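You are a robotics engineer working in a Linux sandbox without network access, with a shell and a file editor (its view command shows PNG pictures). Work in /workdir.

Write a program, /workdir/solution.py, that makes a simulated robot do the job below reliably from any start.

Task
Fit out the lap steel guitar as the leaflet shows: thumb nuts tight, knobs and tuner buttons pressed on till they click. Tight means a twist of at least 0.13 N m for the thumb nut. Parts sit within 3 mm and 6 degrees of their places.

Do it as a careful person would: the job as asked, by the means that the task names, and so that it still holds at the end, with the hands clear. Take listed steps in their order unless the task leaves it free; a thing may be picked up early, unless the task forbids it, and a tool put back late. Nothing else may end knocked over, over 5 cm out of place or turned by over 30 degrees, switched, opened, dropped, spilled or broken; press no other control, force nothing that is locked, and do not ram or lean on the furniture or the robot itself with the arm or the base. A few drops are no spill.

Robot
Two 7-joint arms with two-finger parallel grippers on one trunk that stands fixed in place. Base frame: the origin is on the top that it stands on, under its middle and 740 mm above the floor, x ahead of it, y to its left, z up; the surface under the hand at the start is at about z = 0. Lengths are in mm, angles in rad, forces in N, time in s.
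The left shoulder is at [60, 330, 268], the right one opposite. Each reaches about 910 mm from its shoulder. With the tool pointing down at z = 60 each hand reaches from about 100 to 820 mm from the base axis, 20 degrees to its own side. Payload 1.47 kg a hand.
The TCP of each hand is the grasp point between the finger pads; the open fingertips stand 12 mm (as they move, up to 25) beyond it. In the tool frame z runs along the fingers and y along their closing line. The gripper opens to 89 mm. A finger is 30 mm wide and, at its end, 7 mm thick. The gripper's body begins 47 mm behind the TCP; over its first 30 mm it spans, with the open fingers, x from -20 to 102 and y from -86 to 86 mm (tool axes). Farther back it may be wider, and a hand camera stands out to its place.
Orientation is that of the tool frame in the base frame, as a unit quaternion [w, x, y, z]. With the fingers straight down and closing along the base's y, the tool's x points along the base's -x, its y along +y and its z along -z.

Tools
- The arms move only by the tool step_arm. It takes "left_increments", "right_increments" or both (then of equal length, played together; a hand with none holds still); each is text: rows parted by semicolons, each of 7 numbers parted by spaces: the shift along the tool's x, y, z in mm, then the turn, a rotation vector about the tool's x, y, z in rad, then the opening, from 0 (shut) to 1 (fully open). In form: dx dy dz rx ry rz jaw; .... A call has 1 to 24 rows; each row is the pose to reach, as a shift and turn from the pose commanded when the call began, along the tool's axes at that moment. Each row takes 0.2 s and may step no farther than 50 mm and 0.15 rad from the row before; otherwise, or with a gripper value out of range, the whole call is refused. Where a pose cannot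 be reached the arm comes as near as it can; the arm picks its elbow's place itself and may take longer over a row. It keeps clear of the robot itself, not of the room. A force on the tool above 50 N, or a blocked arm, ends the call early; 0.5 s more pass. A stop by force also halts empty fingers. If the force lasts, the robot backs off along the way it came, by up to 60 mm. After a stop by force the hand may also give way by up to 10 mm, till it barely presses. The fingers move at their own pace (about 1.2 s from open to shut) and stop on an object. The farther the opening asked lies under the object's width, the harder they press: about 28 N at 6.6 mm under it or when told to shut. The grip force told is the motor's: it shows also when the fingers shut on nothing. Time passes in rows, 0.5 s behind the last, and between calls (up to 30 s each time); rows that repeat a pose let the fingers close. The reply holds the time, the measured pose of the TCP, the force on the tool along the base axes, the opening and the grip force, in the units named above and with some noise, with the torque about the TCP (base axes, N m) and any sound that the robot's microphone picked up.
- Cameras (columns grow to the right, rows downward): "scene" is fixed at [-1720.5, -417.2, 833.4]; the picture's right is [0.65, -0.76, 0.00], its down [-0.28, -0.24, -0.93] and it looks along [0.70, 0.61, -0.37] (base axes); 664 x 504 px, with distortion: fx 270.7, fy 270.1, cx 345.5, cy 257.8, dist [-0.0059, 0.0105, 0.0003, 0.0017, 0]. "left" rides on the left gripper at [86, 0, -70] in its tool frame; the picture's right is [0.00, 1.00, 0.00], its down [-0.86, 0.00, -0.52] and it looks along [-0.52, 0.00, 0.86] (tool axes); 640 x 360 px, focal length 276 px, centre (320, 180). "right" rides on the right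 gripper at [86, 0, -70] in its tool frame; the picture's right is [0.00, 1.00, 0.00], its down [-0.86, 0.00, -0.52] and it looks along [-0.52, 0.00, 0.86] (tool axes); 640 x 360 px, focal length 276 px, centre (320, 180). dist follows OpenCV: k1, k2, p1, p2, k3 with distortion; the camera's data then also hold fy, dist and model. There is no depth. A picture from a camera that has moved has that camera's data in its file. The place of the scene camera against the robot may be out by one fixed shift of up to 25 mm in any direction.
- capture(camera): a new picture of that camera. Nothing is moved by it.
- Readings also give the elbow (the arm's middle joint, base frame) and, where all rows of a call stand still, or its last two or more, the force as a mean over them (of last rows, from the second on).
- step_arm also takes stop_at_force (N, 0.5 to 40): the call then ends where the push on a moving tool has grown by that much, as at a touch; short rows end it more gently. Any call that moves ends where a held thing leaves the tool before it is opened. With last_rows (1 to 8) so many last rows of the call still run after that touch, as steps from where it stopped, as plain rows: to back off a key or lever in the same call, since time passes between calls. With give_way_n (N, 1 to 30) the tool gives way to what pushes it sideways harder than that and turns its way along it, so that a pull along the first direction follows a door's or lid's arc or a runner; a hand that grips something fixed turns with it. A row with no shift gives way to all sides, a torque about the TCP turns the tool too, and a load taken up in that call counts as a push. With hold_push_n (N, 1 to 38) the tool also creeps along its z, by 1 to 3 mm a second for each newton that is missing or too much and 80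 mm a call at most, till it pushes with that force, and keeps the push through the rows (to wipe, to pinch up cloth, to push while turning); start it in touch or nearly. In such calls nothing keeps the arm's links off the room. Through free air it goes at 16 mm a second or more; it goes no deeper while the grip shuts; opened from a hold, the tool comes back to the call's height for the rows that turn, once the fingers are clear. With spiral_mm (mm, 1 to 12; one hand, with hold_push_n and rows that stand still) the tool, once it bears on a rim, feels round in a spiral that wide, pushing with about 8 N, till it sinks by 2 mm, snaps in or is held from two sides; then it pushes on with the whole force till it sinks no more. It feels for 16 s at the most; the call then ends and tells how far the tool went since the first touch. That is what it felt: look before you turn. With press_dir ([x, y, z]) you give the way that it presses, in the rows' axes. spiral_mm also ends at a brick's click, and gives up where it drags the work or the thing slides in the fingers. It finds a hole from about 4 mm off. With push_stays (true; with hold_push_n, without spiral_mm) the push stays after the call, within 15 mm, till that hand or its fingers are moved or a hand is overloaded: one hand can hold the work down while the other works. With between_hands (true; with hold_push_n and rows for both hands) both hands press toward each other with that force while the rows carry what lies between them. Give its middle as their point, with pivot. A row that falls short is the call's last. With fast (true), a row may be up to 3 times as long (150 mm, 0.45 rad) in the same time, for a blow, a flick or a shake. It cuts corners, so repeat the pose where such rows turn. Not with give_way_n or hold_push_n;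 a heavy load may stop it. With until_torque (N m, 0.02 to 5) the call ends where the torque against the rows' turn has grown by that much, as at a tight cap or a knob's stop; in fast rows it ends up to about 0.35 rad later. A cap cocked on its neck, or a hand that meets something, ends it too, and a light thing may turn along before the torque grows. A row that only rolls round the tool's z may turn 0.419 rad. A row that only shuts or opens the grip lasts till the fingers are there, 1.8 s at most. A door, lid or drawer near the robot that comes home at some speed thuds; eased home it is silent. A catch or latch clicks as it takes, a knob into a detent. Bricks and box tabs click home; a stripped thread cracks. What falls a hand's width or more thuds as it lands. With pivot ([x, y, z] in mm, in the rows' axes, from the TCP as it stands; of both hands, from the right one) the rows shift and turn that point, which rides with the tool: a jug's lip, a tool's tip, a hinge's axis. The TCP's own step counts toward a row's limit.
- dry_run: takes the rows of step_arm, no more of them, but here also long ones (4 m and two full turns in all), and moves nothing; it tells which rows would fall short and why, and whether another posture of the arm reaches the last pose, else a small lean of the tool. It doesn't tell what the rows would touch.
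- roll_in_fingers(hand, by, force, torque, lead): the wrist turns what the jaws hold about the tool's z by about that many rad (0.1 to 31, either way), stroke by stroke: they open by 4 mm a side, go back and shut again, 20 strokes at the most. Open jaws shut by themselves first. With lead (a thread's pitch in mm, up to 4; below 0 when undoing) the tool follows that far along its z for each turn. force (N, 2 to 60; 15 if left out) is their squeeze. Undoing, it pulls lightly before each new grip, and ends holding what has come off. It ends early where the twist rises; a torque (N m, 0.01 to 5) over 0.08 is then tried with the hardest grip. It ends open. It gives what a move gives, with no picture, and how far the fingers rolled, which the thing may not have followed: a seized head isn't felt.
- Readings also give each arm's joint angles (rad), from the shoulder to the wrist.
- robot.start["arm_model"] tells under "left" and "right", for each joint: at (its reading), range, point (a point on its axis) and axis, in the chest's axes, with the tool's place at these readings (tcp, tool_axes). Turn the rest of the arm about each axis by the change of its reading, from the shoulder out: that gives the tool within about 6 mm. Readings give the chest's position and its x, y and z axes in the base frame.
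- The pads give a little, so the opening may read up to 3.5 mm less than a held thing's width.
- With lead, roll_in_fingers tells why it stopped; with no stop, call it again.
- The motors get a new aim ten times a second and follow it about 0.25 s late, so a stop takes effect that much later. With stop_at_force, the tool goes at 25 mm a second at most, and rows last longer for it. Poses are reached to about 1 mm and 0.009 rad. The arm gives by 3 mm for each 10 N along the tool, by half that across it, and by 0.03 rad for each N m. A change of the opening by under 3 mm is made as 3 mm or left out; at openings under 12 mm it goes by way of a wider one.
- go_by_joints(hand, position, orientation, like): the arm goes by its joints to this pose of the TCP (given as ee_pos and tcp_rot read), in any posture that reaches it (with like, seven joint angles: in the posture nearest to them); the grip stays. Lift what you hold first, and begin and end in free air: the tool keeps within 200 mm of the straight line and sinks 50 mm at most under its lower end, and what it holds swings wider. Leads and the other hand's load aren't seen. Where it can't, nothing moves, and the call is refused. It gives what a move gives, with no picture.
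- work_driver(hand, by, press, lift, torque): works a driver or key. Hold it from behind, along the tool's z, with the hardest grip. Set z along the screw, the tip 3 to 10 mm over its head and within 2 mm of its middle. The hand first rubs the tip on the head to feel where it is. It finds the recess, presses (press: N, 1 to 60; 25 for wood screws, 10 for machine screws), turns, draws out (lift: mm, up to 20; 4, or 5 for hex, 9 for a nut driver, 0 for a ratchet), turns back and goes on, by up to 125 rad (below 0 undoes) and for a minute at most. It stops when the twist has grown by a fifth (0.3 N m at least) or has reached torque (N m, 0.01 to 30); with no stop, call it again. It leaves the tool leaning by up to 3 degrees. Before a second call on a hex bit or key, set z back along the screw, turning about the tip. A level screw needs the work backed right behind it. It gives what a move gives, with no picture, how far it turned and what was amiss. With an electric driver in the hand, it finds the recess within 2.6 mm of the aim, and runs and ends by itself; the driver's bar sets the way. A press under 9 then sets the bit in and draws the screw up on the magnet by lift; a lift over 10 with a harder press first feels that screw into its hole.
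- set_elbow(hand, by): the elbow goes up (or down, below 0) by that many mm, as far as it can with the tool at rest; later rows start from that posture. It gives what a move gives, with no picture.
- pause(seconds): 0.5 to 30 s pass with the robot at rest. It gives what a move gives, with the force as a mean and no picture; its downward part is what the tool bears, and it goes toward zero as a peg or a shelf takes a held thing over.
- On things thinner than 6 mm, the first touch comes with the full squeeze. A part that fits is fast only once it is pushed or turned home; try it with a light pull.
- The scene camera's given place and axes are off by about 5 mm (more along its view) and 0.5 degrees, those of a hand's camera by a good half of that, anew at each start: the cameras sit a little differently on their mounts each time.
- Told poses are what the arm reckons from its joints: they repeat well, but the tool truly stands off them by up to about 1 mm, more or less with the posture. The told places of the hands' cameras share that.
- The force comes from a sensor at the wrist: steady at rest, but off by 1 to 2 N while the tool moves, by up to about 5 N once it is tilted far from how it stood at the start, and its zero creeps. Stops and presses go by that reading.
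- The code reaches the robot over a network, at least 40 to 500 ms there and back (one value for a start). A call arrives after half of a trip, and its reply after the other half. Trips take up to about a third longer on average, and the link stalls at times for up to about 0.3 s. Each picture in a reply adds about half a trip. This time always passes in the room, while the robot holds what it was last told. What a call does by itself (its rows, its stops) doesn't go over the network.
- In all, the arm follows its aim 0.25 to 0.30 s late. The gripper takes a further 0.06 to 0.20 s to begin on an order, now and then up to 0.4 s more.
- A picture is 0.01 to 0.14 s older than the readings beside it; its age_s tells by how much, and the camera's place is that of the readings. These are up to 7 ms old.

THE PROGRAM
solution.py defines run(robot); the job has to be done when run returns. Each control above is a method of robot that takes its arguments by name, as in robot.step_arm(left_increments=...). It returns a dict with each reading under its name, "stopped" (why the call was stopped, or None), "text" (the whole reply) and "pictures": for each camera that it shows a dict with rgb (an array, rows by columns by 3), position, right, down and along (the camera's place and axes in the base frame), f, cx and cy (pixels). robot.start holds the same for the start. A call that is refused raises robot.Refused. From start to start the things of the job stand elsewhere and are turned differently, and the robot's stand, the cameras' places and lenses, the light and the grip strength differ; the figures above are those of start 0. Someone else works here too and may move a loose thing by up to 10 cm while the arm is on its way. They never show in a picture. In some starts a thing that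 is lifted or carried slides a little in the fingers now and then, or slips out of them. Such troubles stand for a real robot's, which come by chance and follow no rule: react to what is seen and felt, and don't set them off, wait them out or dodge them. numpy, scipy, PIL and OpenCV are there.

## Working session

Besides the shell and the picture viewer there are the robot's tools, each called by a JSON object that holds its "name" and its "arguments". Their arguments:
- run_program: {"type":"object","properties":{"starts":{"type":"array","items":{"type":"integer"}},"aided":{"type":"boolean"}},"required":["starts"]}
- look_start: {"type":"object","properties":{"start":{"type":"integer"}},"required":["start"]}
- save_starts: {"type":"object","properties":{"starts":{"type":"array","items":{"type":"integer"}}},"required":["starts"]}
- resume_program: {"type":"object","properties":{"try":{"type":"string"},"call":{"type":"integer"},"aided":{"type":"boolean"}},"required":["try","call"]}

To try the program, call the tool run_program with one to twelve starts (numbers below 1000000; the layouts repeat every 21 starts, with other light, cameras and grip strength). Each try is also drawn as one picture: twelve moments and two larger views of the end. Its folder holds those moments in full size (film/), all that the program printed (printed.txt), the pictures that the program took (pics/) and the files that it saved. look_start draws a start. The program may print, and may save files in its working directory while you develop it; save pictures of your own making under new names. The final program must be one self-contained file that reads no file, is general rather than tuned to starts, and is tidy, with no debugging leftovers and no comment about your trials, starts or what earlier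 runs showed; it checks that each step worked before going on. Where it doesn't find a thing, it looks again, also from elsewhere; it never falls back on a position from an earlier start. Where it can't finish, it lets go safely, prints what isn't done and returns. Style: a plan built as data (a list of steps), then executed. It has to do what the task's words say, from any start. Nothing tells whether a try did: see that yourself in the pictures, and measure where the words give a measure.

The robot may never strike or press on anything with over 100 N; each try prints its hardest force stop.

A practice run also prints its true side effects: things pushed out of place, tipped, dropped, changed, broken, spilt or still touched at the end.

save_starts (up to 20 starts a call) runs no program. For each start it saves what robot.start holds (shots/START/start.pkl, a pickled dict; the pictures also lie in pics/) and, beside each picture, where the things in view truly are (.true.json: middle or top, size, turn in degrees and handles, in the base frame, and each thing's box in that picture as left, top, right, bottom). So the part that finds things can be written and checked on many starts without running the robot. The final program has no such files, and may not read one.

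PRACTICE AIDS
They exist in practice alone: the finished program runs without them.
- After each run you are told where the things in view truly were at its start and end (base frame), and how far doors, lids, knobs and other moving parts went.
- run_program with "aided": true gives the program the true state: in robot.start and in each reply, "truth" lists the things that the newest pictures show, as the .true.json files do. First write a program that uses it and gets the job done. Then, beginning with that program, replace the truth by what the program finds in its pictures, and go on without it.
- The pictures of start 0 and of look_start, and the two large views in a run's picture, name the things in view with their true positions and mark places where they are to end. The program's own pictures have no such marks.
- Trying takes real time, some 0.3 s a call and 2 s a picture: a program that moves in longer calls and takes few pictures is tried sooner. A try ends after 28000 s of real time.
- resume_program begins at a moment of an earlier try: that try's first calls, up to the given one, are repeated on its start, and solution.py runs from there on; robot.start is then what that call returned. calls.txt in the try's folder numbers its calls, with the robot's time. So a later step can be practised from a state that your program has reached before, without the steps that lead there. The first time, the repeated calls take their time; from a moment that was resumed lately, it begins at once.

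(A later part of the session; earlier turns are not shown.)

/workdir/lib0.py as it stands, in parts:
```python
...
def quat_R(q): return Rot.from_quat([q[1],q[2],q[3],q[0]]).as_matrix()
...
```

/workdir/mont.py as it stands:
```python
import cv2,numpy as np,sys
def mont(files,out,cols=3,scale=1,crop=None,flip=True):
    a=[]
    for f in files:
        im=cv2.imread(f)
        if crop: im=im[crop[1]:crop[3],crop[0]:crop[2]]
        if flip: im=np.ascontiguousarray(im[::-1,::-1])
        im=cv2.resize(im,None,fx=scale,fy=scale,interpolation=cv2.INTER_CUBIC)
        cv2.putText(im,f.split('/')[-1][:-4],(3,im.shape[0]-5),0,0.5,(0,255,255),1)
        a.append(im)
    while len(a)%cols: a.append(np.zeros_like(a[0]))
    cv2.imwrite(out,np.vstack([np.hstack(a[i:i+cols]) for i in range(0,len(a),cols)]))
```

{"name": "run_program", "arguments": {"starts": [3]}}

```text
start 3: the program did not end by itself; ended at 38886 s after 48574 calls; force stops 0; side effects: none; picture: runs/006_start3/film.png
truly, at the start (base frame, mm): fretboard middle [210.0, 285.0, 15.0], turned -90.0 degrees; bone nut bar middle [127.0, 116.0, 12.0], turned 21.0 degrees; pickup middle [188.0, 11.0, 15.0], turned 7.0 degrees; pickup surround middle [184.0, -96.0, 5.0], turned 8.0 degrees; control plate middle [90.0, -118.0, 14.0], turned -79.0 degrees; bridge middle [199.0, -252.0, 9.0], turned 9.0 degrees; lap steel body middle [322.0, 105.0, 30.0], turned -90.0 degrees; leaflet middle [525.0, 242.0, 133.0], turned -92.0 degrees; packet of strings middle [280.0, 620.0, 9.0], turned -82.0 degrees
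truly, at the end (base frame, mm): fretboard middle [210.0, 285.0, 15.0], turned -90.0 degrees; bone nut bar middle [127.0, 116.0, 12.0], turned 21.0 degrees; pickup middle [188.0, 11.0, 15.0], turned 7.0 degrees; pickup surround middle [184.0, -96.0, 5.0], turned 8.0 degrees; control plate middle [90.0, -118.0, 14.0], turned -79.0 degrees; bridge middle [199.0, -252.0, 9.0], turned 9.0 degrees; thumb nut middle [196.0, -172.0, 7.0], turned -119.0 degrees; thumb nut middle [49.0, -242.0, 7.0], turned -83.0 degrees; control knob middle [87.0, 11.0, 9.0], turned -91.0 degrees; control knob middle [87.0, -29.0, 9.0], turned -99.0 degrees; tuner button middle [96.0, 259.0, 10.0], turned -59.0 degrees; tuner button middle [38.0, 229.0, 10.0], turned -69.0 degrees; tuner button middle [100.0, 201.0, 10.0], turned -94.0 degrees; tuner button middle [67.0, 158.0, 10.0], turned -86.0 degrees; tuner button middle [65.0, 94.0, 10.0], turned -106.0 degrees; lap steel body middle [322.0, 105.0, 30.0], turned -90.0 degrees
fall short: row 1, 2, 3 (row 1: the arm would meet the robot's body; short by 36.0 mm and 0.0 rad; no clear posture reaches the last pose from here; it does with the tool turned by [-0.524, 0.0, 0.0] rad about the base axes)
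time: 7.5
left_ee_pos: [234.1, 200.7, 166.7]
left_tcp_rot: [0.001, 0.0, 1.0, 0.0]
left_wrist_force: [0.1, 0.1, 0.1]
left_ft_torque: [-0.01, 0.02, 0.0]
left_opening: 88.8
left_grip_force: 0.1
left_joint angles: [-0.293, -1.307, 0.799, 2.861, 0.766, 1.504, 3.049]
left_elbow: [-191.2, 215.1, 380.0]
left hand out of reach, approached as far as the arm can: row 3 (row 3: the arm would meet the robot's body; short by 38.0 mm and 0.0 rad)
right_ee_pos: [300.9, -450.1, 260.8]
right_tcp_rot: [-0.175, -0.001, 0.985, -0.001]
right_wrist_force: [-0.3, -0.1, -0.1]
right_ft_torque: [0.01, -0.05, 0.0]
right_opening: 88.8
right_grip_force: 0.1
right_joint angles: [0.651, -0.656, -0.787, 2.304, -0.433, 1.709, -3.061]
right_elbow: [-35.9, -449.9, 523.1]
left joints allow a turn about the tool's z of: [0.0, -0.175]
chest position: [0.0, -0.2, 267.9]
chest axes: [[1.0, 0.0, 0.0], [0.0, 1.0, 0.0], [0.0, 0.0, 1.0]]
left joints allow a turn about the tool's z of: [6.283, 0.0]
time: 13.5
left_ee_pos: [205.1, -0.4, 156.3]
left_tcp_rot: [-0.449, -0.001, 0.893, 0.0]
left_wrist_force: [0.1, 0.1, -0.2]
left_ft_torque: [0.01, 0.05, 0.03]
left_opening: 88.8
left_grip_force: 0.0
left_joint angles: [-1.213, -1.272, 1.494, 1.976, 1.204, 2.452, 3.065]
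left_elbow: [11.0, 49.9, 358.1]
left hand out of reach, approached as far as the arm can: row 1 (row 1: the arm would meet the robot's body; short by 3.0 mm and 0.14 rad)
right_ee_pos: [300.7, -449.9, 260.7]
right_tcp_rot: [-0.175, -0.001, 0.985, -0.001]
right_wrist_force: [-0.4, 0.0, 0.0]
right_ft_torque: [0.0, -0.06, 0.0]
right_opening: 88.8
right_grip_force: 0.0
right_joint angles: [0.651, -0.658, -0.787, 2.306, -0.433, 1.709, -3.061]
right_elbow: [-37.0, -449.9, 523.0]
left joints allow a turn about the tool's z of: [6.283, 0.0]
chest position: [0.0, -0.2, 267.9]
chest axes: [[1.0, 0.0, 0.0], [0.0, 1.0, 0.0], [0.0, 0.0, 1.0]]
left hand out of reach, approached as far as the arm can: row 1 (row 1: the arm would meet the robot's body; short by 7.0 mm and 0.14 rad)
left joints allow a turn about the tool's z of: [6.283, 0.0]
left hand out of reach, approached as far as the arm can: row 1 (row 1: the arm would meet the robot's body; short by 9.0 mm and 0.14 rad)
left joints allow a turn about the tool's z of: [6.283, 0.0]
```

```bash
cd /workdir; head -12 runs/006_start3/printed.txt | cut -c1-700; ls runs/006_start3; du -sh runs
```

```text
DRY [100, 201, 27] {'stopped': None, 'left hand would fall short': "row 1, 2, 3 (row 1: the arm would meet the robot's body; short by 36.0 mm and 0.0 rad; no clear posture reaches the last pose from here; it does with the tool turned by [0.192, 0.192, 0.0] rad about the base axes)", 'pictures': {}} left hand would fall short: row 1, 2, 3 (row 1: the arm would meet the robot's body; short by 36.0 mm and 0.0 rad; no clear posture reaches the last pose from here; it does with the tool turned by [0.192, 0.192, 0.0] rad about the base axes)
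DRY [100, 201, 27] {'stopped': None, 'left hand would fall short': "row 1, 2, 3 (row 1: the arm would meet the robot's body; short by 85.0 mm and 1.187 rad; another posture of the arm reaches the last pose)", 'pictures': {}} left hand would fall short: row 1, 2, 3 (row 1: the arm would meet the robot's body; short by 85.0 mm and 1.187 rad; another posture of the arm reaches the last pose)
DRY [87, 11, 27] {'stopped': None, 'left hand would fall short': "row 1, 2, 3 (row 1: the arm would meet the robot's body; short by 85.0 mm and 1.187 rad; another posture of the arm reaches the last pose)", 'pictures': {}} left hand would fall short: row 1, 2, 3 (row 1: the arm would meet the robot's body; short by 85.0 mm and 1.187 rad; another posture of the arm reaches the last pose)
DRY [87, 11, 27] {'stopped': None, 'left hand would fall short': "row 1, 2, 3 (row 1: the arm would meet the robot's body; short by 36.0 mm and 0.0 rad; no clear posture reaches the last pose from here; it does with the tool turned by [-0.524, 0.0, 0.0] rad about the base axes)", 'pictures': {}} left hand would fall short: row 1, 2, 3 (row 1: the arm would meet the robot's body; short by 36.0 mm and 0.0 rad; no clear posture reaches the last pose from here; it does with the tool turned by [-0.524, 0.0, 0.0] rad about the base axes)
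time: 7.5
left_ee_pos: [234.1, 200.7, 166.7]
left_tcp_rot: [0.001, 0.0, 1.0, 0.0]
left_wrist_force: [0.1, 0.1, 0.1]
left_ft_torque: [-0.01, 0.02, 0.0]
left_opening: 88.8
left_grip_force: 0.1
left_joint angles: [-0.293, -1.307, 0.799, 2.861, 0.766, 1.504, 3.049]
calls.txt
film
film.png
pics
pole0.pkl
pole0.png
pole1.pkl
pole1.png
pole2.pkl
pole2.png
pole3.pkl
pole3.png
printed.txt
solution.py
200M	runs
```

```bash
cd /workdir; rm -f runs/006_start3/calls.txt; python3 -c "
import pickle
for s in range(20):
    p=pickle.load(open(f'shots/{s}/start.pkl','rb'))
    print(s,p['left_joint angles'],p['left_tcp_rot'],p['right_joint angles'],p['right_tcp_rot'])
from mont import *
mont([f'runs/006_start3/pole{i}.png' for i in range(4)],'v/a.png',2,0.8)
"
```

```text
0 [0.922, -0.525, -0.312, 2.155, -0.155, 1.491, -2.48] [0.0, 0.0, 1.0, 0.0] [1.384, -0.576, -0.833, 2.187, -0.422, 1.382, -2.417] [0.001, 0.001, 1.0, 0.0]
1 [0.593, -0.553, -0.3, 2.285, -0.159, 1.391, -2.779] [0.0, 0.0, 1.0, 0.0] [1.447, -0.375, -0.869, 2.063, -0.291, 1.337, -2.457] [0.001, 0.0, 1.0, 0.0]
2 [0.651, -0.403, -0.279, 2.18, -0.11, 1.349, -2.724] [0.001, 0.0, 1.0, -0.001] [1.452, -0.361, -0.887, 2.105, -0.29, 1.281, -2.459] [0.0, 0.0, 1.0, 0.0]
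3 [-0.546, -0.38, 0.225, 2.166, 0.086, 1.347, 2.787] [0.0, 0.0, 1.0, 0.0] [0.518, 0.002, 0.068, 1.902, 0.0, 1.237, -2.555] [0.0, 0.0, 1.0, 0.0]
4 [1.255, -0.534, -0.862, 2.15, -0.405, 1.377, -2.59] [0.0, 0.0, 1.0, 0.0] [0.848, -0.342, -0.209, 2.128, -0.072, 1.349, -2.475] [0.0, 0.0, 1.0, 0.0]
5 [1.094, -0.625, -0.445, 2.213, -0.255, 1.508, -2.4] [0.0, 0.0, 1.0, 0.0] [0.841, -0.29, -0.182, 2.101, -0.052, 1.326, -2.463] [0.0, 0.0, 1.0, 0.0]
6 [1.436, -0.667, -0.871, 2.231, -0.499, 1.4, -2.365] [0.001, 0.0, 1.0, -0.001] [0.792, -0.244, -0.12, 2.044, -0.03, 1.34, -2.459] [0.001, 0.0, 1.0, 0.0]
7 [1.065, -0.401, -0.387, 2.054, -0.15, 1.463, -2.421] [0.001, 0.001, 1.0, 0.0] [1.323, -0.705, -0.744, 2.147, -0.454, 1.557, -2.423] [0.0, 0.0, 1.0, 0.0]
8 [0.464, 0.122, 0.22, 1.593, -0.024, 1.426, -2.452] [0.0, -0.001, 1.0, -0.001] [-1.047, -0.314, 0.745, 1.998, 0.215, 1.382, 2.773] [0.0, 0.0, 1.0, 0.0]
9 [1.056, -0.346, -0.365, 1.991, -0.122, 1.475, -2.421] [0.0, 0.0, 1.0, 0.0] [1.443, -0.506, -0.855, 2.096, -0.379, 1.407, -2.423] [-0.001, 0.0, 1.0, 0.0]
10 [0.48, 0.171, 0.234, 1.763, -0.042, 1.213, -2.417] [0.0, 0.0, 1.0, 0.0] [-1.499, -0.312, 1.051, 1.939, 0.274, 1.37, 2.615] [0.0, 0.0, 1.0, 0.0]
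11 [1.223, -0.461, -0.899, 2.049, -0.361, 1.403, -2.702] [0.0, 0.0, 1.0, 0.0] [1.426, -0.469, -0.857, 2.122, -0.358, 1.354, -2.435] [0.0, 0.0, 1.0, 0.0]
12 [0.75, 0.042, 0.087, 1.733, -0.003, 1.367, -2.304] [0.0, 0.0, 1.0, 0.0] [-0.97, -0.59, 0.339, 2.159, 0.185, 1.546, 2.452] [0.0, 0.0, 1.0, 0.0]
13 [0.695, -0.22, -0.023, 2.002, -0.003, 1.358, -2.468] [0.001, -0.001, 1.0, -0.001] [-1.018, -0.473, 0.73, 2.22, 0.321, 1.3, 2.707] [0.0, 0.0, 1.0, 0.0]
14 [0.66, 0.068, 0.199, 1.784, -0.016, 1.288, -2.279] [0.001, 0.0, 1.0, 0.0] [-1.208, -0.351, 0.576, 1.951, 0.19, 1.489, 2.466] [0.001, 0.0, 1.0, 0.0]
15 [0.695, -0.243, -0.241, 2.073, -0.059, 1.304, -2.665] [0.001, 0.0, 1.0, 0.0] [1.091, -0.574, -0.428, 2.129, -0.229, 1.545, -2.41] [0.0, 0.001, 1.0, 0.0]
16 [0.552, 0.248, 0.209, 1.73, -0.056, 1.169, -2.365] [0.0, 0.0, 1.0, 0.0] [-1.148, -0.372, 0.639, 2.091, 0.223, 1.358, 2.552] [0.0, 0.0, 1.0, 0.0]
17 [0.553, 0.213, 0.195, 1.421, -0.04, 1.513, -2.395] [0.0, 0.0, 1.0, 0.0] [-1.388, -0.264, 0.225, 2.182, 0.061, 1.216, 1.95] [0.0, 0.0, 1.0, 0.0]
18 [0.827, -0.154, -0.325, 2.066, -0.052, 1.222, -2.618] [0.0, 0.0, 1.0, 0.0] [1.279, -0.503, -0.998, 2.194, -0.44, 1.269, -2.658] [0.0, 0.0, 1.0, 0.0]
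19 [0.525, 0.216, 0.227, 1.665, -0.051, 1.265, -2.377] [0.0, 0.0, 1.0, 0.0] [-1.0, -0.457, 0.347, 2.07, 0.15, 1.504, 2.443] [0.0, -0.001, 1.0, -0.001]
```

View /workdir/v/a.png

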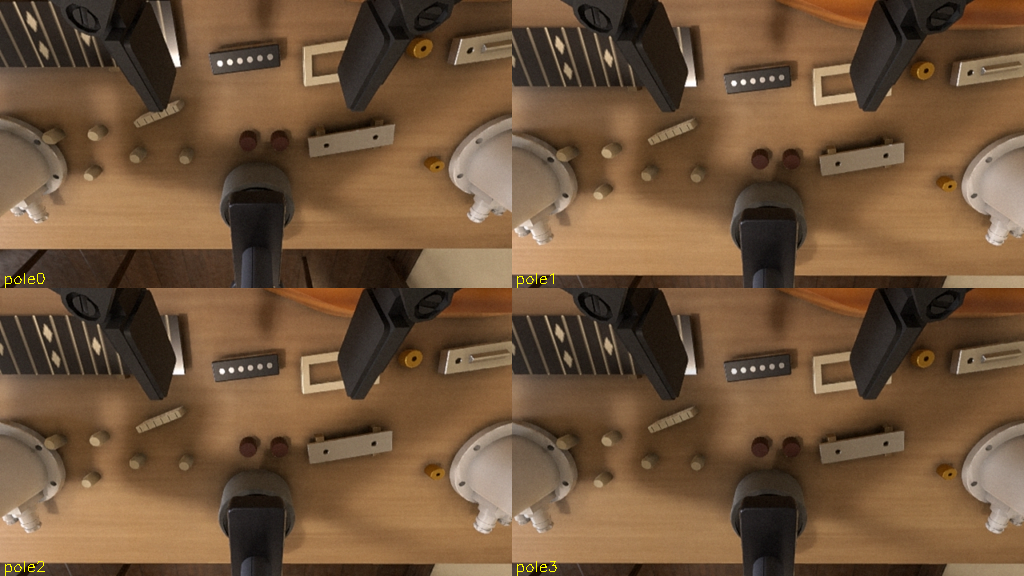

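```bash
cd /workdir; cat > kin0.py <<'EOF'
import pickle,numpy as np
from scipy.spatial.transform import Rotation as Rot
np.set_printoptions(suppress=True,precision=2,linewidth=150)
for s in [0,10]:
  st=pickle.load(open(f'shots/{s}/start.pkl','rb'))
  for side in ['left','right']:
    m=st['arm_model'][side]
    P=np.array(m['point']+[m['tcp']]);A=np.array(m['axis']);T=np.array(m['tool_axes']).T
    for i in range(7):
        R=Rot.from_rotvec(A[i]/np.linalg.norm(A[i])*(0-m['at'][i])).as_matrix()
        P[i+1:]=(P[i+1:]-P[i])@R.T+P[i]; A[i+1:]=A[i+1:]@R.T; T=R@T
    print(side);print(np.hstack([P[:7],A]),P[7]);print(T.T)
EOF
python3 kin0.py
```

```text
left
[[ 60.   330.     0.     0.     0.    -1.  ]
 [ 60.   330.     0.    -0.     1.     0.  ]
 [ 60.06 330.04 293.04  -0.     0.    -1.  ]
 [112.56 330.02 292.99  -0.     1.     0.  ]
 [ 35.08 330.01 635.45  -0.     0.    -1.  ]
 [ 35.08 330.01 635.45  -0.     1.     0.  ]
 [-40.93 330.03 732.47  -0.     0.    -1.  ]] [-41.   330.07 882.27]
[[-1. -0.  0.]
 [ 0. -1. -0.]
 [ 0. -0.  1.]]
right
[[  60.   -330.      0.      0.      0.      1.  ]
 [  60.   -330.      0.      0.      1.      0.  ]
 [  60.01 -330.05  293.04   -0.      0.      1.  ]
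 [ 112.48 -330.02  292.98    0.      1.      0.  ]
 [  34.97 -330.04  635.48   -0.     -0.      1.  ]
 [  34.97 -330.04  635.48    0.      1.     -0.  ]
 [ -41.   -329.98  732.47    0.     -0.      1.  ]] [ -41.03 -329.9   882.27]
[[-1.  0.  0.]
 [-0. -1. -0.]
 [ 0. -0.  1.]]
left
[[ 60.   330.     0.     0.     0.    -1.  ]
 [ 60.   330.     0.    -0.     1.     0.  ]
 [ 59.99 330.02 293.07   0.    -0.    -1.  ]
 [112.46 330.02 293.05  -0.     1.     0.  ]
 [ 34.96 329.95 635.55   0.     0.    -1.  ]
 [ 34.96 329.95 635.55  -0.     1.     0.  ]
 [-41.09 329.96 732.51   0.     0.    -1.  ]] [-41.14 329.96 882.31]
[[-1. -0. -0.]
 [ 0. -1. -0.]
 [-0. -0.  1.]]
right
[[  60.   -330.      0.      0.      0.      1.  ]
 [  60.   -330.      0.      0.      1.      0.  ]
 [  59.99 -330.04  293.04   -0.      0.      1.  ]
 [ 112.56 -330.    293.04    0.      1.     -0.  ]
 [  35.09 -330.    635.57    0.      0.      1.  ]
 [  35.09 -330.    635.57    0.      1.     -0.  ]
 [ -40.86 -329.99  732.53    0.      0.      1.  ]] [ -40.85 -330.01  882.33]
[[-1.  0.  0.]
 [-0. -1.  0.]
 [ 0.  0.  1.]]
```

```bash
cd /workdir; cat > t.py <<'EOF'
import pickle,glob,numpy as np
from lib0 import *
np.set_printoptions(suppress=True,precision=3,linewidth=150)
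def rel(pic,p,R):
    Rc=np.array([pic['right'],pic['down'],pic['along']])
    return np.r_[R.T@(pic['position']-p),R.T@Rc[2],R.T@Rc[0]]
for side in 'LR':
    X=[]
    for f in sorted(glob.glob(f'runs/004_start0/*{side}?_?.pkl')):
        d=pickle.load(open(f,'rb')); X.append(rel(d['pic'],d['p'],d['R']))
    X=np.array(X);print(X.mean(0),X.std(0)); print(X[:12,:3].T)
for s in range(6):
    st=pickle.load(open(f'shots/{s}/start.pkl','rb'))
    for side in ['left','right']:
        print(s,side,rel(st['pictures'][side],np.array(st[side+'_ee_pos']),quat_R(st[side+'_tcp_rot'])))
EOF
python3 t.py
```

```text
[ 86.958   0.529 -71.061  -0.517  -0.001   0.856  -0.      1.      0.001] [0.604 0.474 0.331 0.001 0.001 0.001 0.001 0.    0.001]
[[ 87.083  87.585  85.963  87.928  86.378  87.27   87.585  86.054  87.437  86.683  86.916  87.947]
 [  0.79    0.631   1.117  -0.464   0.628   0.783   0.422   0.74   -0.303   0.816   0.757   0.802]
 [-71.151 -70.839 -71.074 -70.775 -71.503 -71.326 -70.432 -71.2   -70.859 -71.623 -70.946 -70.452]]
[ 86.462  -0.207 -69.427  -0.517  -0.001   0.856  -0.001   1.      0.001] [0.269 0.232 0.196 0.001 0.001 0.    0.001 0.    0.001]
[[ 86.461  86.382  86.423  86.2    86.902  86.538  86.097  86.577  86.071  86.568  86.461  86.138]
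 [ -0.384  -0.32   -0.086  -0.005  -0.219  -0.124  -0.37   -0.46   -0.538  -0.098  -0.161  -0.429]
 [-69.377 -69.34  -69.344 -69.313 -69.461 -69.028 -69.451 -69.44  -69.357 -69.676 -69.374 -69.408]]
0 left [ 87.1     0.8   -71.1    -0.518  -0.001   0.856   0.      1.      0.001]
0 right [ 86.36   -0.473 -69.573  -0.516  -0.      0.856   0.      1.      0.   ]
1 left [ 85.6     0.2   -70.9    -0.516   0.      0.856   0.001   1.      0.   ]
1 right [ 86.161   0.4   -69.672  -0.515   0.001   0.857   0.001   1.     -0.   ]
2 left [ 86.858  -0.042 -70.974  -0.518  -0.      0.856  -0.      1.      0.   ]
2 right [ 86.3    -0.3   -69.6    -0.517  -0.      0.856  -0.001   1.      0.   ]
3 left [ 85.2    -0.5   -71.3    -0.517   0.001   0.856  -0.001   1.     -0.002]
3 right [ 86.      0.6   -69.4    -0.516   0.001   0.856  -0.      1.     -0.001]
4 left [ 85.2     0.1   -71.     -0.518  -0.002   0.855  -0.001   1.      0.002]
4 right [ 86.6     0.6   -69.5    -0.518  -0.001   0.855  -0.001   1.      0.001]
5 left [ 86.9     1.    -71.6    -0.517  -0.001   0.856   0.      1.      0.001]
5 right [ 86.5    -0.1   -69.4    -0.517  -0.001   0.856  -0.      1.      0.001]
```

```bash
cd /workdir; python3 -c "
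import cv2,pickle,numpy as np
out=[]
for s in [2,9,8]:
    p=pickle.load(open(f'shots/{s}/start.pkl','rb'))['pictures']['scene']
    def pr(X):
        d=np.array(X)-p['position']; z=d@p['along']; return p['cx']+p['f']*d@p['right']/z,p['cy']+p['f']*d@p['down']/z
    u,v=pr([100,0,330]); d=np.linalg.norm(np.array([100,0,330])-p['position']); h=560*p['f']/d
    M=np.array([[h/300,0,u-h],[0,h/300,v-h]])
    out.append(cv2.warpAffine(p['rgb'][:,:,::-1],M,(600,600),flags=cv2.INTER_CUBIC|cv2.WARP_INVERSE_MAP))
cv2.imwrite('v/a.png',np.hstack(out))
"
```

```text
(no output)
```

View /workdir/v/a.png

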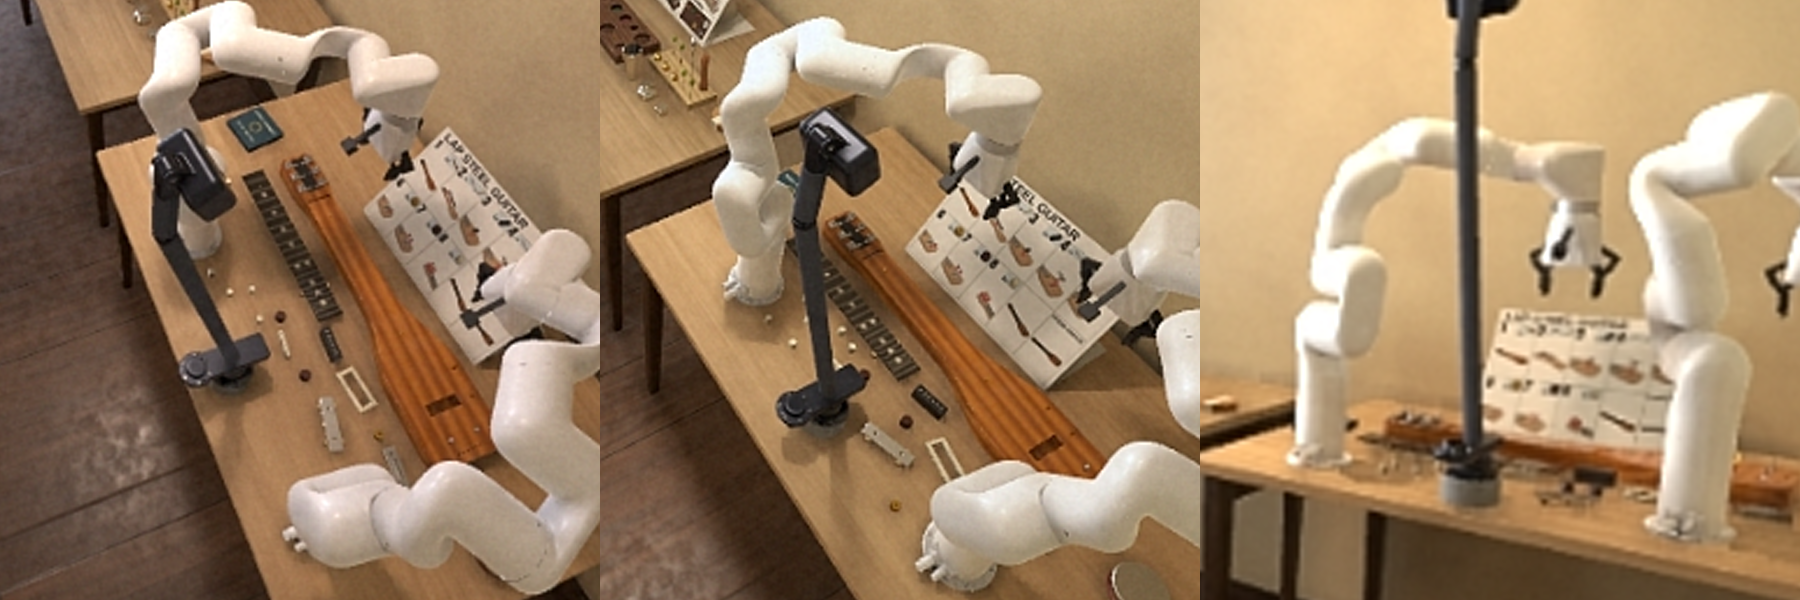

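```bash
cd /workdir; cat > lib0.py <<'EOF'
import numpy as np, cv2, json, pickle, math, time
from scipy.spatial.transform import Rotation as Rot
np.set_printoptions(suppress=True,precision=2,linewidth=170)
def quat_R(q): return Rot.from_quat([q[1],q[2],q[3],q[0]]).as_matrix()
def R_quat(R):
    q=Rot.from_matrix(R).as_quat(); return [float(q[3]),float(q[0]),float(q[1]),float(q[2])]
DOWN=np.diag([-1.,1.,-1.])
def rot(i,a):
    c,s=math.cos(a),math.sin(a)
    return np.array([[[1,0,0],[0,c,-s],[0,s,c]],[[c,0,s],[0,1,0],[-s,0,c]],[[c,-s,0],[s,c,0],[0,0,1]]][i],float)
def Rz(a): return rot(2,math.radians(a))
def Ry(a): return rot(1,math.radians(a))
def Rx(a): return rot(0,math.radians(a))
def ori(yaw=0,tilt=0): return Rz(yaw)@Ry(tilt)@DOWN
def lean(az,ang): return Rot.from_rotvec(math.radians(ang)*np.array([-math.sin(math.radians(az)),math.cos(math.radians(az)),0])).as_matrix()
SGN={'left':-1,'right':1}
LINK=np.array([[0,0,0],[0,0,0],[0,0,293],[52.5,0,0],[-77.5,0,342.5],[0,0,0],[-76,0,97],[0,0,149.8]],float)
LO=np.array([-3.054,-2.024,-3.054,-0.052,-3.054,-1.658,-3.054]); HI=np.array([3.054,2.059,3.054,3.159,3.054,3.106,3.054])
def fk(side,q):
    s=SGN[side]; p=np.array([60.,-330*s,268.]); R=np.eye(3); P=[];A=[];Rs=[]
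    for i in range(7):
        p=p+R@LINK[i]; P.append(p)
        A.append(R[:,1] if i%2 else s*R[:,2]); R=R@(rot(1,q[i]) if i%2 else rot(2,s*q[i])); Rs.append(R)
    return p+R@LINK[7],R@np.diag([-1.,-1,1]),np.array(P),np.array(A),Rs
def ik(side,p,R,q0,fix=None,it=40):
    q=np.array(q0,float)
    for _ in range(it):
        t,T,P,A,_r=fk(side,q)
        e=np.r_[(p-t)/300,Rot.from_matrix(R@T.T).as_rotvec()]
        if np.abs(e).max()<1e-4: return q
        J=np.vstack([np.cross(A,t-P).T/300,A.T])
        if fix is not None: J[:,fix]=0
        d=J.T@np.linalg.solve(J@J.T+1e-3*np.eye(6),e); q+=d*min(1,0.5/np.abs(d).max())
    return None
def posture(side,p,R,q3=0.):
    s=SGN[side]; p=np.array(p,float); w=p-247*R[:,2]; az=math.atan2(w[1]+330*s,w[0]-60)
    q7=(s*(az-math.atan2(R[1,0],R[0,0]))+math.pi)%(2*math.pi)-math.pi
    q=ik(side,p,R,[s*az-q3*0.8,-0.2,q3,2.2,0,1.1,q7],fix=2)
    if q is None: return None
    q=(q+math.pi)%(2*math.pi)-math.pi
    return q if (q>LO).all() and (q<HI).all() else None
class Budget(Exception): pass
class Bot:
    def __init__(s,robot,calls=600,secs=900):
        s.robot=robot; s.r=robot.start; s.n=0; s.calls=calls; s.end=time.time()+secs
    def call(s,name,**kw):
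        s.n+=1
        if s.n>s.calls or time.time()>s.end: raise Budget()
        r=getattr(s.robot,name)(**kw)
        if 'left_ee_pos' in r: s.r=r
        return r
def short(r): return ' | '.join(l for l in r['text'].split('\n') if not l.split(':')[0].startswith(('left_','right_','chest','time')) and 'allow a turn' not in l)
class Arm:
    def __init__(s,bot,side):
        s.bot,s.side=bot,side; s.jaw=1.0; s.cp,s.cR=s.p,s.R
    def g(s,k): return np.array(s.bot.r[s.side+'_'+k],float)
    p=property(lambda s:s.g('ee_pos')); R=property(lambda s:quat_R(s.g('tcp_rot'))); q=property(lambda s:s.g('joint angles'))
    def text(s,poses):
        return ';'.join(' '.join('%.4f'%v for v in [*(s.cR.T@(np.array(p)-s.cp)),*Rot.from_matrix(s.cR.T@R).as_rotvec(),j]) for p,R,j in poses)
    def rows(s,poses,**kw):
        r=s.bot.call('step_arm',**{s.side+'_increments':s.text(poses)},**kw); s.jaw=poses[-1][2]
        if r['stopped'] or 'out of reach' in r['text'] or 'hold_push_n' in kw: s.cp,s.cR=s.p,s.R
        else: s.cp,s.cR=np.array(poses[-1][0],float),poses[-1][1]
        return r
    def move(s,p,R=None,jaw=None,step=40,hold=0,**kw):
        jaw=s.jaw if jaw is None else jaw; R=s.cR if R is None else R
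        d=np.array(p,float)-s.cp; w=Rot.from_matrix(s.cR.T@R).as_rotvec()
        n=max(1,math.ceil(max(np.linalg.norm(d)/step,np.linalg.norm(w)/0.14)))
        poses=[(s.cp+d*i/n,s.cR@Rot.from_rotvec(w*i/n).as_matrix(),jaw) for i in range(1,n+1)]
        poses+=poses[-1:]*hold
        for i in range(0,len(poses),24):
            r=s.rows(poses[i:i+24],**kw)
            if r['stopped'] or 'out of reach' in r['text']: print('move:',r['stopped'],short(r)); break
        return r
    def go(s,p,R,q3=0.):
        q=posture(s.side,p,R,q3); kw={} if q is None else {'like':[float(v) for v in q]}
        try: r=s.bot.call('go_by_joints',hand=s.side,position=[float(v) for v in p],orientation=R_quat(R),**kw)
        except s.bot.robot.Refused as e: print('go refused',s.side,p,q,e); return None
        s.cp,s.cR=np.array(p,float),R
        if q is None or np.abs(q-s.q).max()>0.05 or short(r): print('go',s.side,np.array(p),q,s.q,short(r))
        return r
    def dry(s,poses):
        return s.bot.call('dry_run',**{s.side+'_increments':s.text(poses)})['text']
    def snap(s,name=None):
        r=s.bot.call('capture',camera=s.side); pic=r['pictures'][s.side]
        if name:
            pickle.dump({'pic':pic,'truth':r.get('truth'),'p':s.p,'R':s.R,'q':s.q,'side':s.side,'opening':float(s.g('opening'))},open(name+'.pkl','wb'))
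            cv2.imwrite(name+'.png',pic['rgb'][:,:,::-1])
        return r
EOF
cat > body.py <<'EOF'
def run(robot):
    B=Bot(robot,300,600); L=Arm(B,'left'); R=Arm(B,'right')
    t=time.time()
    for a in (L,R): print(fk(a.side,a.q)[0],a.p)
    R.go([250,-600,300],ori(125)); print(B.r['time'],R.p,R.q)
    L.go([300,330,250],ori(180)); print(B.r['time'],L.p,L.q)
    for i in range(3):
        r=L.snap(); pic=r['pictures']['left']; print(list(r.keys()) if i==0 else '',L.p,pic['position'],pic['along'])
    L.go([350,200,150],ori(180))
    for d in [[0,0,0],[0,0,0],[0.3,0,0],[0.3,0,0],[0.3,0,0],[0,0.5,0],[0,0.5,0],[0,-0.5,0],[0,-0.5,0],[0,0,0],[2,0,0],[-2,0,0],[0,0,0],[0,0,-30],[0,0,30],[50,50,0],[0,0,0]]:
        r=L.move(L.cp+d); print(d,L.p-L.cp,np.degrees(Rot.from_matrix(L.R@L.cR.T).as_rotvec()),r['time'])
    r=L.snap(); pic=r['pictures']['left']; print(L.p,pic['position'],pic['along'])
    L.move(L.cp,jaw=0.35,hold=4)
    for pt in [(87,11),(65,94),(67,158),(100,201),(46,88)]:
        for az,ang in [(0,0),(0,15),(30,30)]:
            print(pt,az,ang,L.dry([([*pt,27],lean(az,ang)@ori(180),0.35)])[-170:], round(time.time()-t))
    L.go([250,600,300],ori(-125)); print(B.r['time'],L.p,L.q)
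    R.go([300,0,200],ori(180)); R.move(R.cp,jaw=0.35,hold=4)
    for pt in [(87,11),(65,94),(67,158),(100,201),(96,259),(38,229)]:
        for az,ang in [(0,0),(-30,15),(-30,30)]:
            print(pt,az,ang,R.dry([([*pt,27],lean(az,ang)@ori(130),0.35)])[-170:], round(time.time()-t))
EOF
cat lib0.py body.py > solution.py
```

```text
(no output)
```

{"name": "run_program", "arguments": {"starts": [3]}}

```text
start 3: the program ran to its end; ended at 35 s after 61 calls; force stops 0; side effects: none; picture: runs/007_start3/film.png
truly, at the start (base frame, mm): fretboard middle [210.0, 285.0, 15.0], turned -90.0 degrees; bone nut bar middle [127.0, 116.0, 12.0], turned 21.0 degrees; pickup middle [188.0, 11.0, 15.0], turned 7.0 degrees; pickup surround middle [184.0, -96.0, 5.0], turned 8.0 degrees; control plate middle [90.0, -118.0, 14.0], turned -79.0 degrees; bridge middle [199.0, -252.0, 9.0], turned 9.0 degrees; lap steel body middle [322.0, 105.0, 30.0], turned -90.0 degrees; leaflet middle [525.0, 242.0, 133.0], turned -92.0 degrees; packet of strings middle [280.0, 620.0, 9.0], turned -82.0 degrees
truly, at the end (base frame, mm): fretboard middle [210.0, 285.0, 15.0], turned -90.0 degrees; bone nut bar middle [127.0, 116.0, 12.0], turned 21.0 degrees; pickup middle [188.0, 11.0, 15.0], turned 7.0 degrees; pickup surround middle [184.0, -96.0, 5.0], turned 8.0 degrees; control plate middle [90.0, -118.0, 14.0], turned -79.0 degrees; bridge middle [199.0, -252.0, 9.0], turned 9.0 degrees; thumb nut middle [196.0, -172.0, 7.0], turned -119.0 degrees; thumb nut middle [49.0, -242.0, 7.0], turned -83.0 degrees; control knob middle [87.0, 11.0, 9.0], turned -91.0 degrees; control knob middle [87.0, -29.0, 9.0], turned -99.0 degrees; tuner button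 middle [96.0, 259.0, 10.0], turned -59.0 degrees; tuner button middle [38.0, 229.0, 10.0], turned -69.0 degrees; tuner button middle [100.0, 201.0, 10.0], turned -94.0 degrees; tuner button middle [67.0, 158.0, 10.0], turned -86.0 degrees; tuner button middle [65.0, 94.0, 10.0], turned -106.0 degrees; lap steel body middle [322.0, 105.0, 30.0], turned -90.0 degrees
and would fall short: row 1 (row 1: the arm would meet the robot's body; short by 47.0 mm and 0.07 rad; another posture of the arm reaches the last pose) 20
(100, 201) 0 0  the shoulder); short by 83.0 mm and 0.0 rad; no clear posture reaches the last pose from here; it does with the tool turned by [0.262, 0.0, 0.0] rad about the base axes) 20
(100, 201) 0 15 left hand would fall short: row 1 (row 1: the arm would meet the robot's body; short by 31.0 mm and 0.017 rad; another posture of the arm reaches the last pose) 20
(100, 201) 30 30 s body; short by 27.0 mm and 0.035 rad; no clear posture reaches the last pose from here; it does with the tool turned by [0.227, -0.017, -0.105] rad about the base axes) 21
(46, 88) 0 0 every row is in reach 21
(46, 88) 0 15 every row is in reach 21
(46, 88) 30 30 every row is in reach 21
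28.9 [249.4 600.5 300.5] [-0.95 -0.51 -0.01  2.31 -0.01  1.34  0.01]
(87, 11) 0 0 every row is in reach 26
(87, 11) -30 15 every row is in reach 26
(87, 11) -30 30 every row is in reach 26
(65, 94) 0 0 every row is in reach 27
(65, 94) -30 15 every row is in reach 27
(65, 94) -30 30 every row is in reach 27
(67, 158) 0 0 every row is in reach 27
(67, 158) -30 15 every row is in reach 27
(67, 158) -30 30 every row is in reach 27
(100, 201) 0 0  other arm; short by 52.0 mm and 0.14 rad; no clear posture reaches the last pose from here; it does with the tool turned by [0.175, -0.192, 0.0] rad about the base axes) 27
(100, 201) -30 15 every row is in reach 27
(100, 201) -30 30 every row is in reach 28
(96, 259) 0 0 right hand would fall short: row 1 (row 1: the arm would meet the other arm; short by 115.0 mm and 0.262 rad; no clear posture reaches the last pose from here) 28
(96, 259) -30 15 right hand would fall short: row 1 (row 1: the arm would meet the other arm; short by 63.0 mm and 0.157 rad; no clear posture reaches the last pose from here) 28
(96, 259) -30 30 right hand would fall short: row 1 (row 1: the arm would meet the robot's body; short by 20.0 mm and 0.052 rad; no clear posture reaches the last pose from here) 28
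(38, 229) 0 0 ther arm; short by 126.0 mm and 0.279 rad; no clear posture reaches the last pose from here; it does with the tool turned by [0.262, -0.017, 0.0] rad about the base axes) 29
(38, 229) -30 15 ther arm; short by 55.0 mm and 0.14 rad; no clear posture reaches the last pose from here; it does with the tool turned by [0.157, -0.192, -0.07] rad about the base axes) 29
(38, 229) -30 30 every row is in reach 29
```

```bash
cd /workdir; head -38 runs/007_start3/printed.txt | cut -c1-420
```

```text
[416.75 430.53 311.85] [416.4 430.6 311.9]
[458.45 -65.52 275.36] [458.  -65.  275.2]
3.6 [ 249.8 -600.1  300. ] [-0.93 -0.51 -0.02  2.31 -0.01  1.34  0.02]
7.5 [300.  330.  249.8] [ 0.01 -0.85 -0.    2.66 -0.01  1.34  0.  ]
['stopped', 'text', 'taken', 'pictures'] [300.  330.  249.8] [387.3 329.2 320.5] [-0.52  0.01 -0.86]
 [300.  330.  249.8] [387.3 329.3 320.5] [-0.52  0.01 -0.85]
 [300.  330.  249.8] [387.3 329.4 320.5] [-0.52  0.01 -0.85]
[0, 0, 0] [ 0.4  0.4 -0.1] [ 0.    0.   -0.11] 9.9
[0, 0, 0] [0.4 0.3 0. ] [ 0.    0.   -0.11] 10.7
[0.3, 0, 0] [0.1 0.3 0. ] [ 0.    0.   -0.11] 11.5
[0.3, 0, 0] [-0.2  0.4 -0.1] [0. 0. 0.] 12.3
[0.3, 0, 0] [-0.5  0.3 -0.1] [0. 0. 0.] 13.1
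[0, 0.5, 0] [-0.5 -0.2 -0.1] [0. 0. 0.] 13.9
[0, 0.5, 0] [0.3 0.1 0. ] [0. 0. 0.] 14.7
[0, -0.5, 0] [0.2 0.5 0. ] [0. 0. 0.] 15.5
[0, -0.5, 0] [-0.5  0.1 -0.2] [0. 0. 0.] 16.3
[0, 0, 0] [-0.5  0.2 -0.1] [0. 0. 0.] 17.1
[2, 0, 0] [-0.1 -0.5 -0.3] [0. 0. 0.] 17.9
[-2, 0, 0] [-0.4  0.3 -0.3] [0. 0. 0.] 18.7
[0, 0, 0] [-0.3  0.3 -0.4] [0. 0. 0.] 19.5
[0, 0, -30] [-0.6  0.4 -0.3] [0.11 0.11 0.  ] 20.3
[0, 0, 30] [-0.4  0.5  0.1] [-0.   -0.11  0.  ] 21.1
[50, 50, 0] [0.4 0.6 0.4] [0.   0.11 0.  ] 22.2
[0, 0, 0] [-0.   0.3  0.3] [0. 0. 0.] 23.1
[400.9 250.3 150.3] [488.3 250.1 221.5] [-0.52  0.   -0.86]
(87, 11) 0 0 every row is in reach 18
(87, 11) 0 15 every row is in reach 19
(87, 11) 30 30 every row is in reach 19
(65, 94) 0 0 every row is in reach 19
(65, 94) 0 15 every row is in reach 19
(65, 94) 30 30 every row is in reach 19
(67, 158) 0 0 left hand would fall short: row 1 (row 1: joint 2, 4 at its end (1 is at the shoulder); short by 65.0 mm and 0.0 rad; another posture of the arm reaches the last pose) 19
(67, 158) 0 15 every row is in reach 20
(67, 158) 30 30 left hand would fall short: row 1 (row 1: the arm would meet the robot's body; short by 47.0 mm and 0.07 rad; another posture of the arm reaches the last pose) 20
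(100, 201) 0 0  the shoulder); short by 83.0 mm and 0.0 rad; no clear posture reaches the last pose from here; it does with the tool turned by [0.262, 0.0, 0.0] rad about the base axes) 20
(100, 201) 0 15 left hand would fall short: row 1 (row 1: the arm would meet the robot's body; short by 31.0 mm and 0.017 rad; another posture of the arm reaches the last pose) 20
(100, 201) 30 30 s body; short by 27.0 mm and 0.035 rad; no clear posture reaches the last pose from here; it does with the tool turned by [0.227, -0.017, -0.105] rad about the base axes) 21
(46, 88) 0 0 every row is in reach 21
```

```bash
cd /workdir; cat > body.py <<'EOF'
def run(robot):
    B=Bot(robot,120,400); L=Arm(B,'left'); R=Arm(B,'right')
    R.go([250,-560,260],ori(130))
    T={}
    def snap(a,n):
        r=a.snap(n)
        for t in r['truth']: T[t['name']]=t
    for i,(y,yaw) in enumerate([(480,190),(200,180),(0,180)]):
        L.go([300,y,260],ori(yaw,15)); snap(L,'topL%d'%i)
    b=np.array(T['lap steel body']['centre'])
    for i,yaw in enumerate([180,110,250]):
        L.go([b[0],b[1]+325,125],ori(yaw)); snap(L,'calL%d'%i)
    L.go([300,400,260],ori(190)); L.go([250,560,260],ori(230))
    for i,(y,yaw) in enumerate([(-500,170),(-200,180),(-20,180)]):
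        R.go([300,y,260],ori(yaw,15)); snap(R,'topR%d'%i)
    for i,yaw in enumerate([180,110,250]):
        R.go([b[0]+15,b[1]-290,125],ori(yaw)); snap(R,'calR%d'%i)
EOF
cat lib0.py body.py > solution.py
```

```text
(no output)
```

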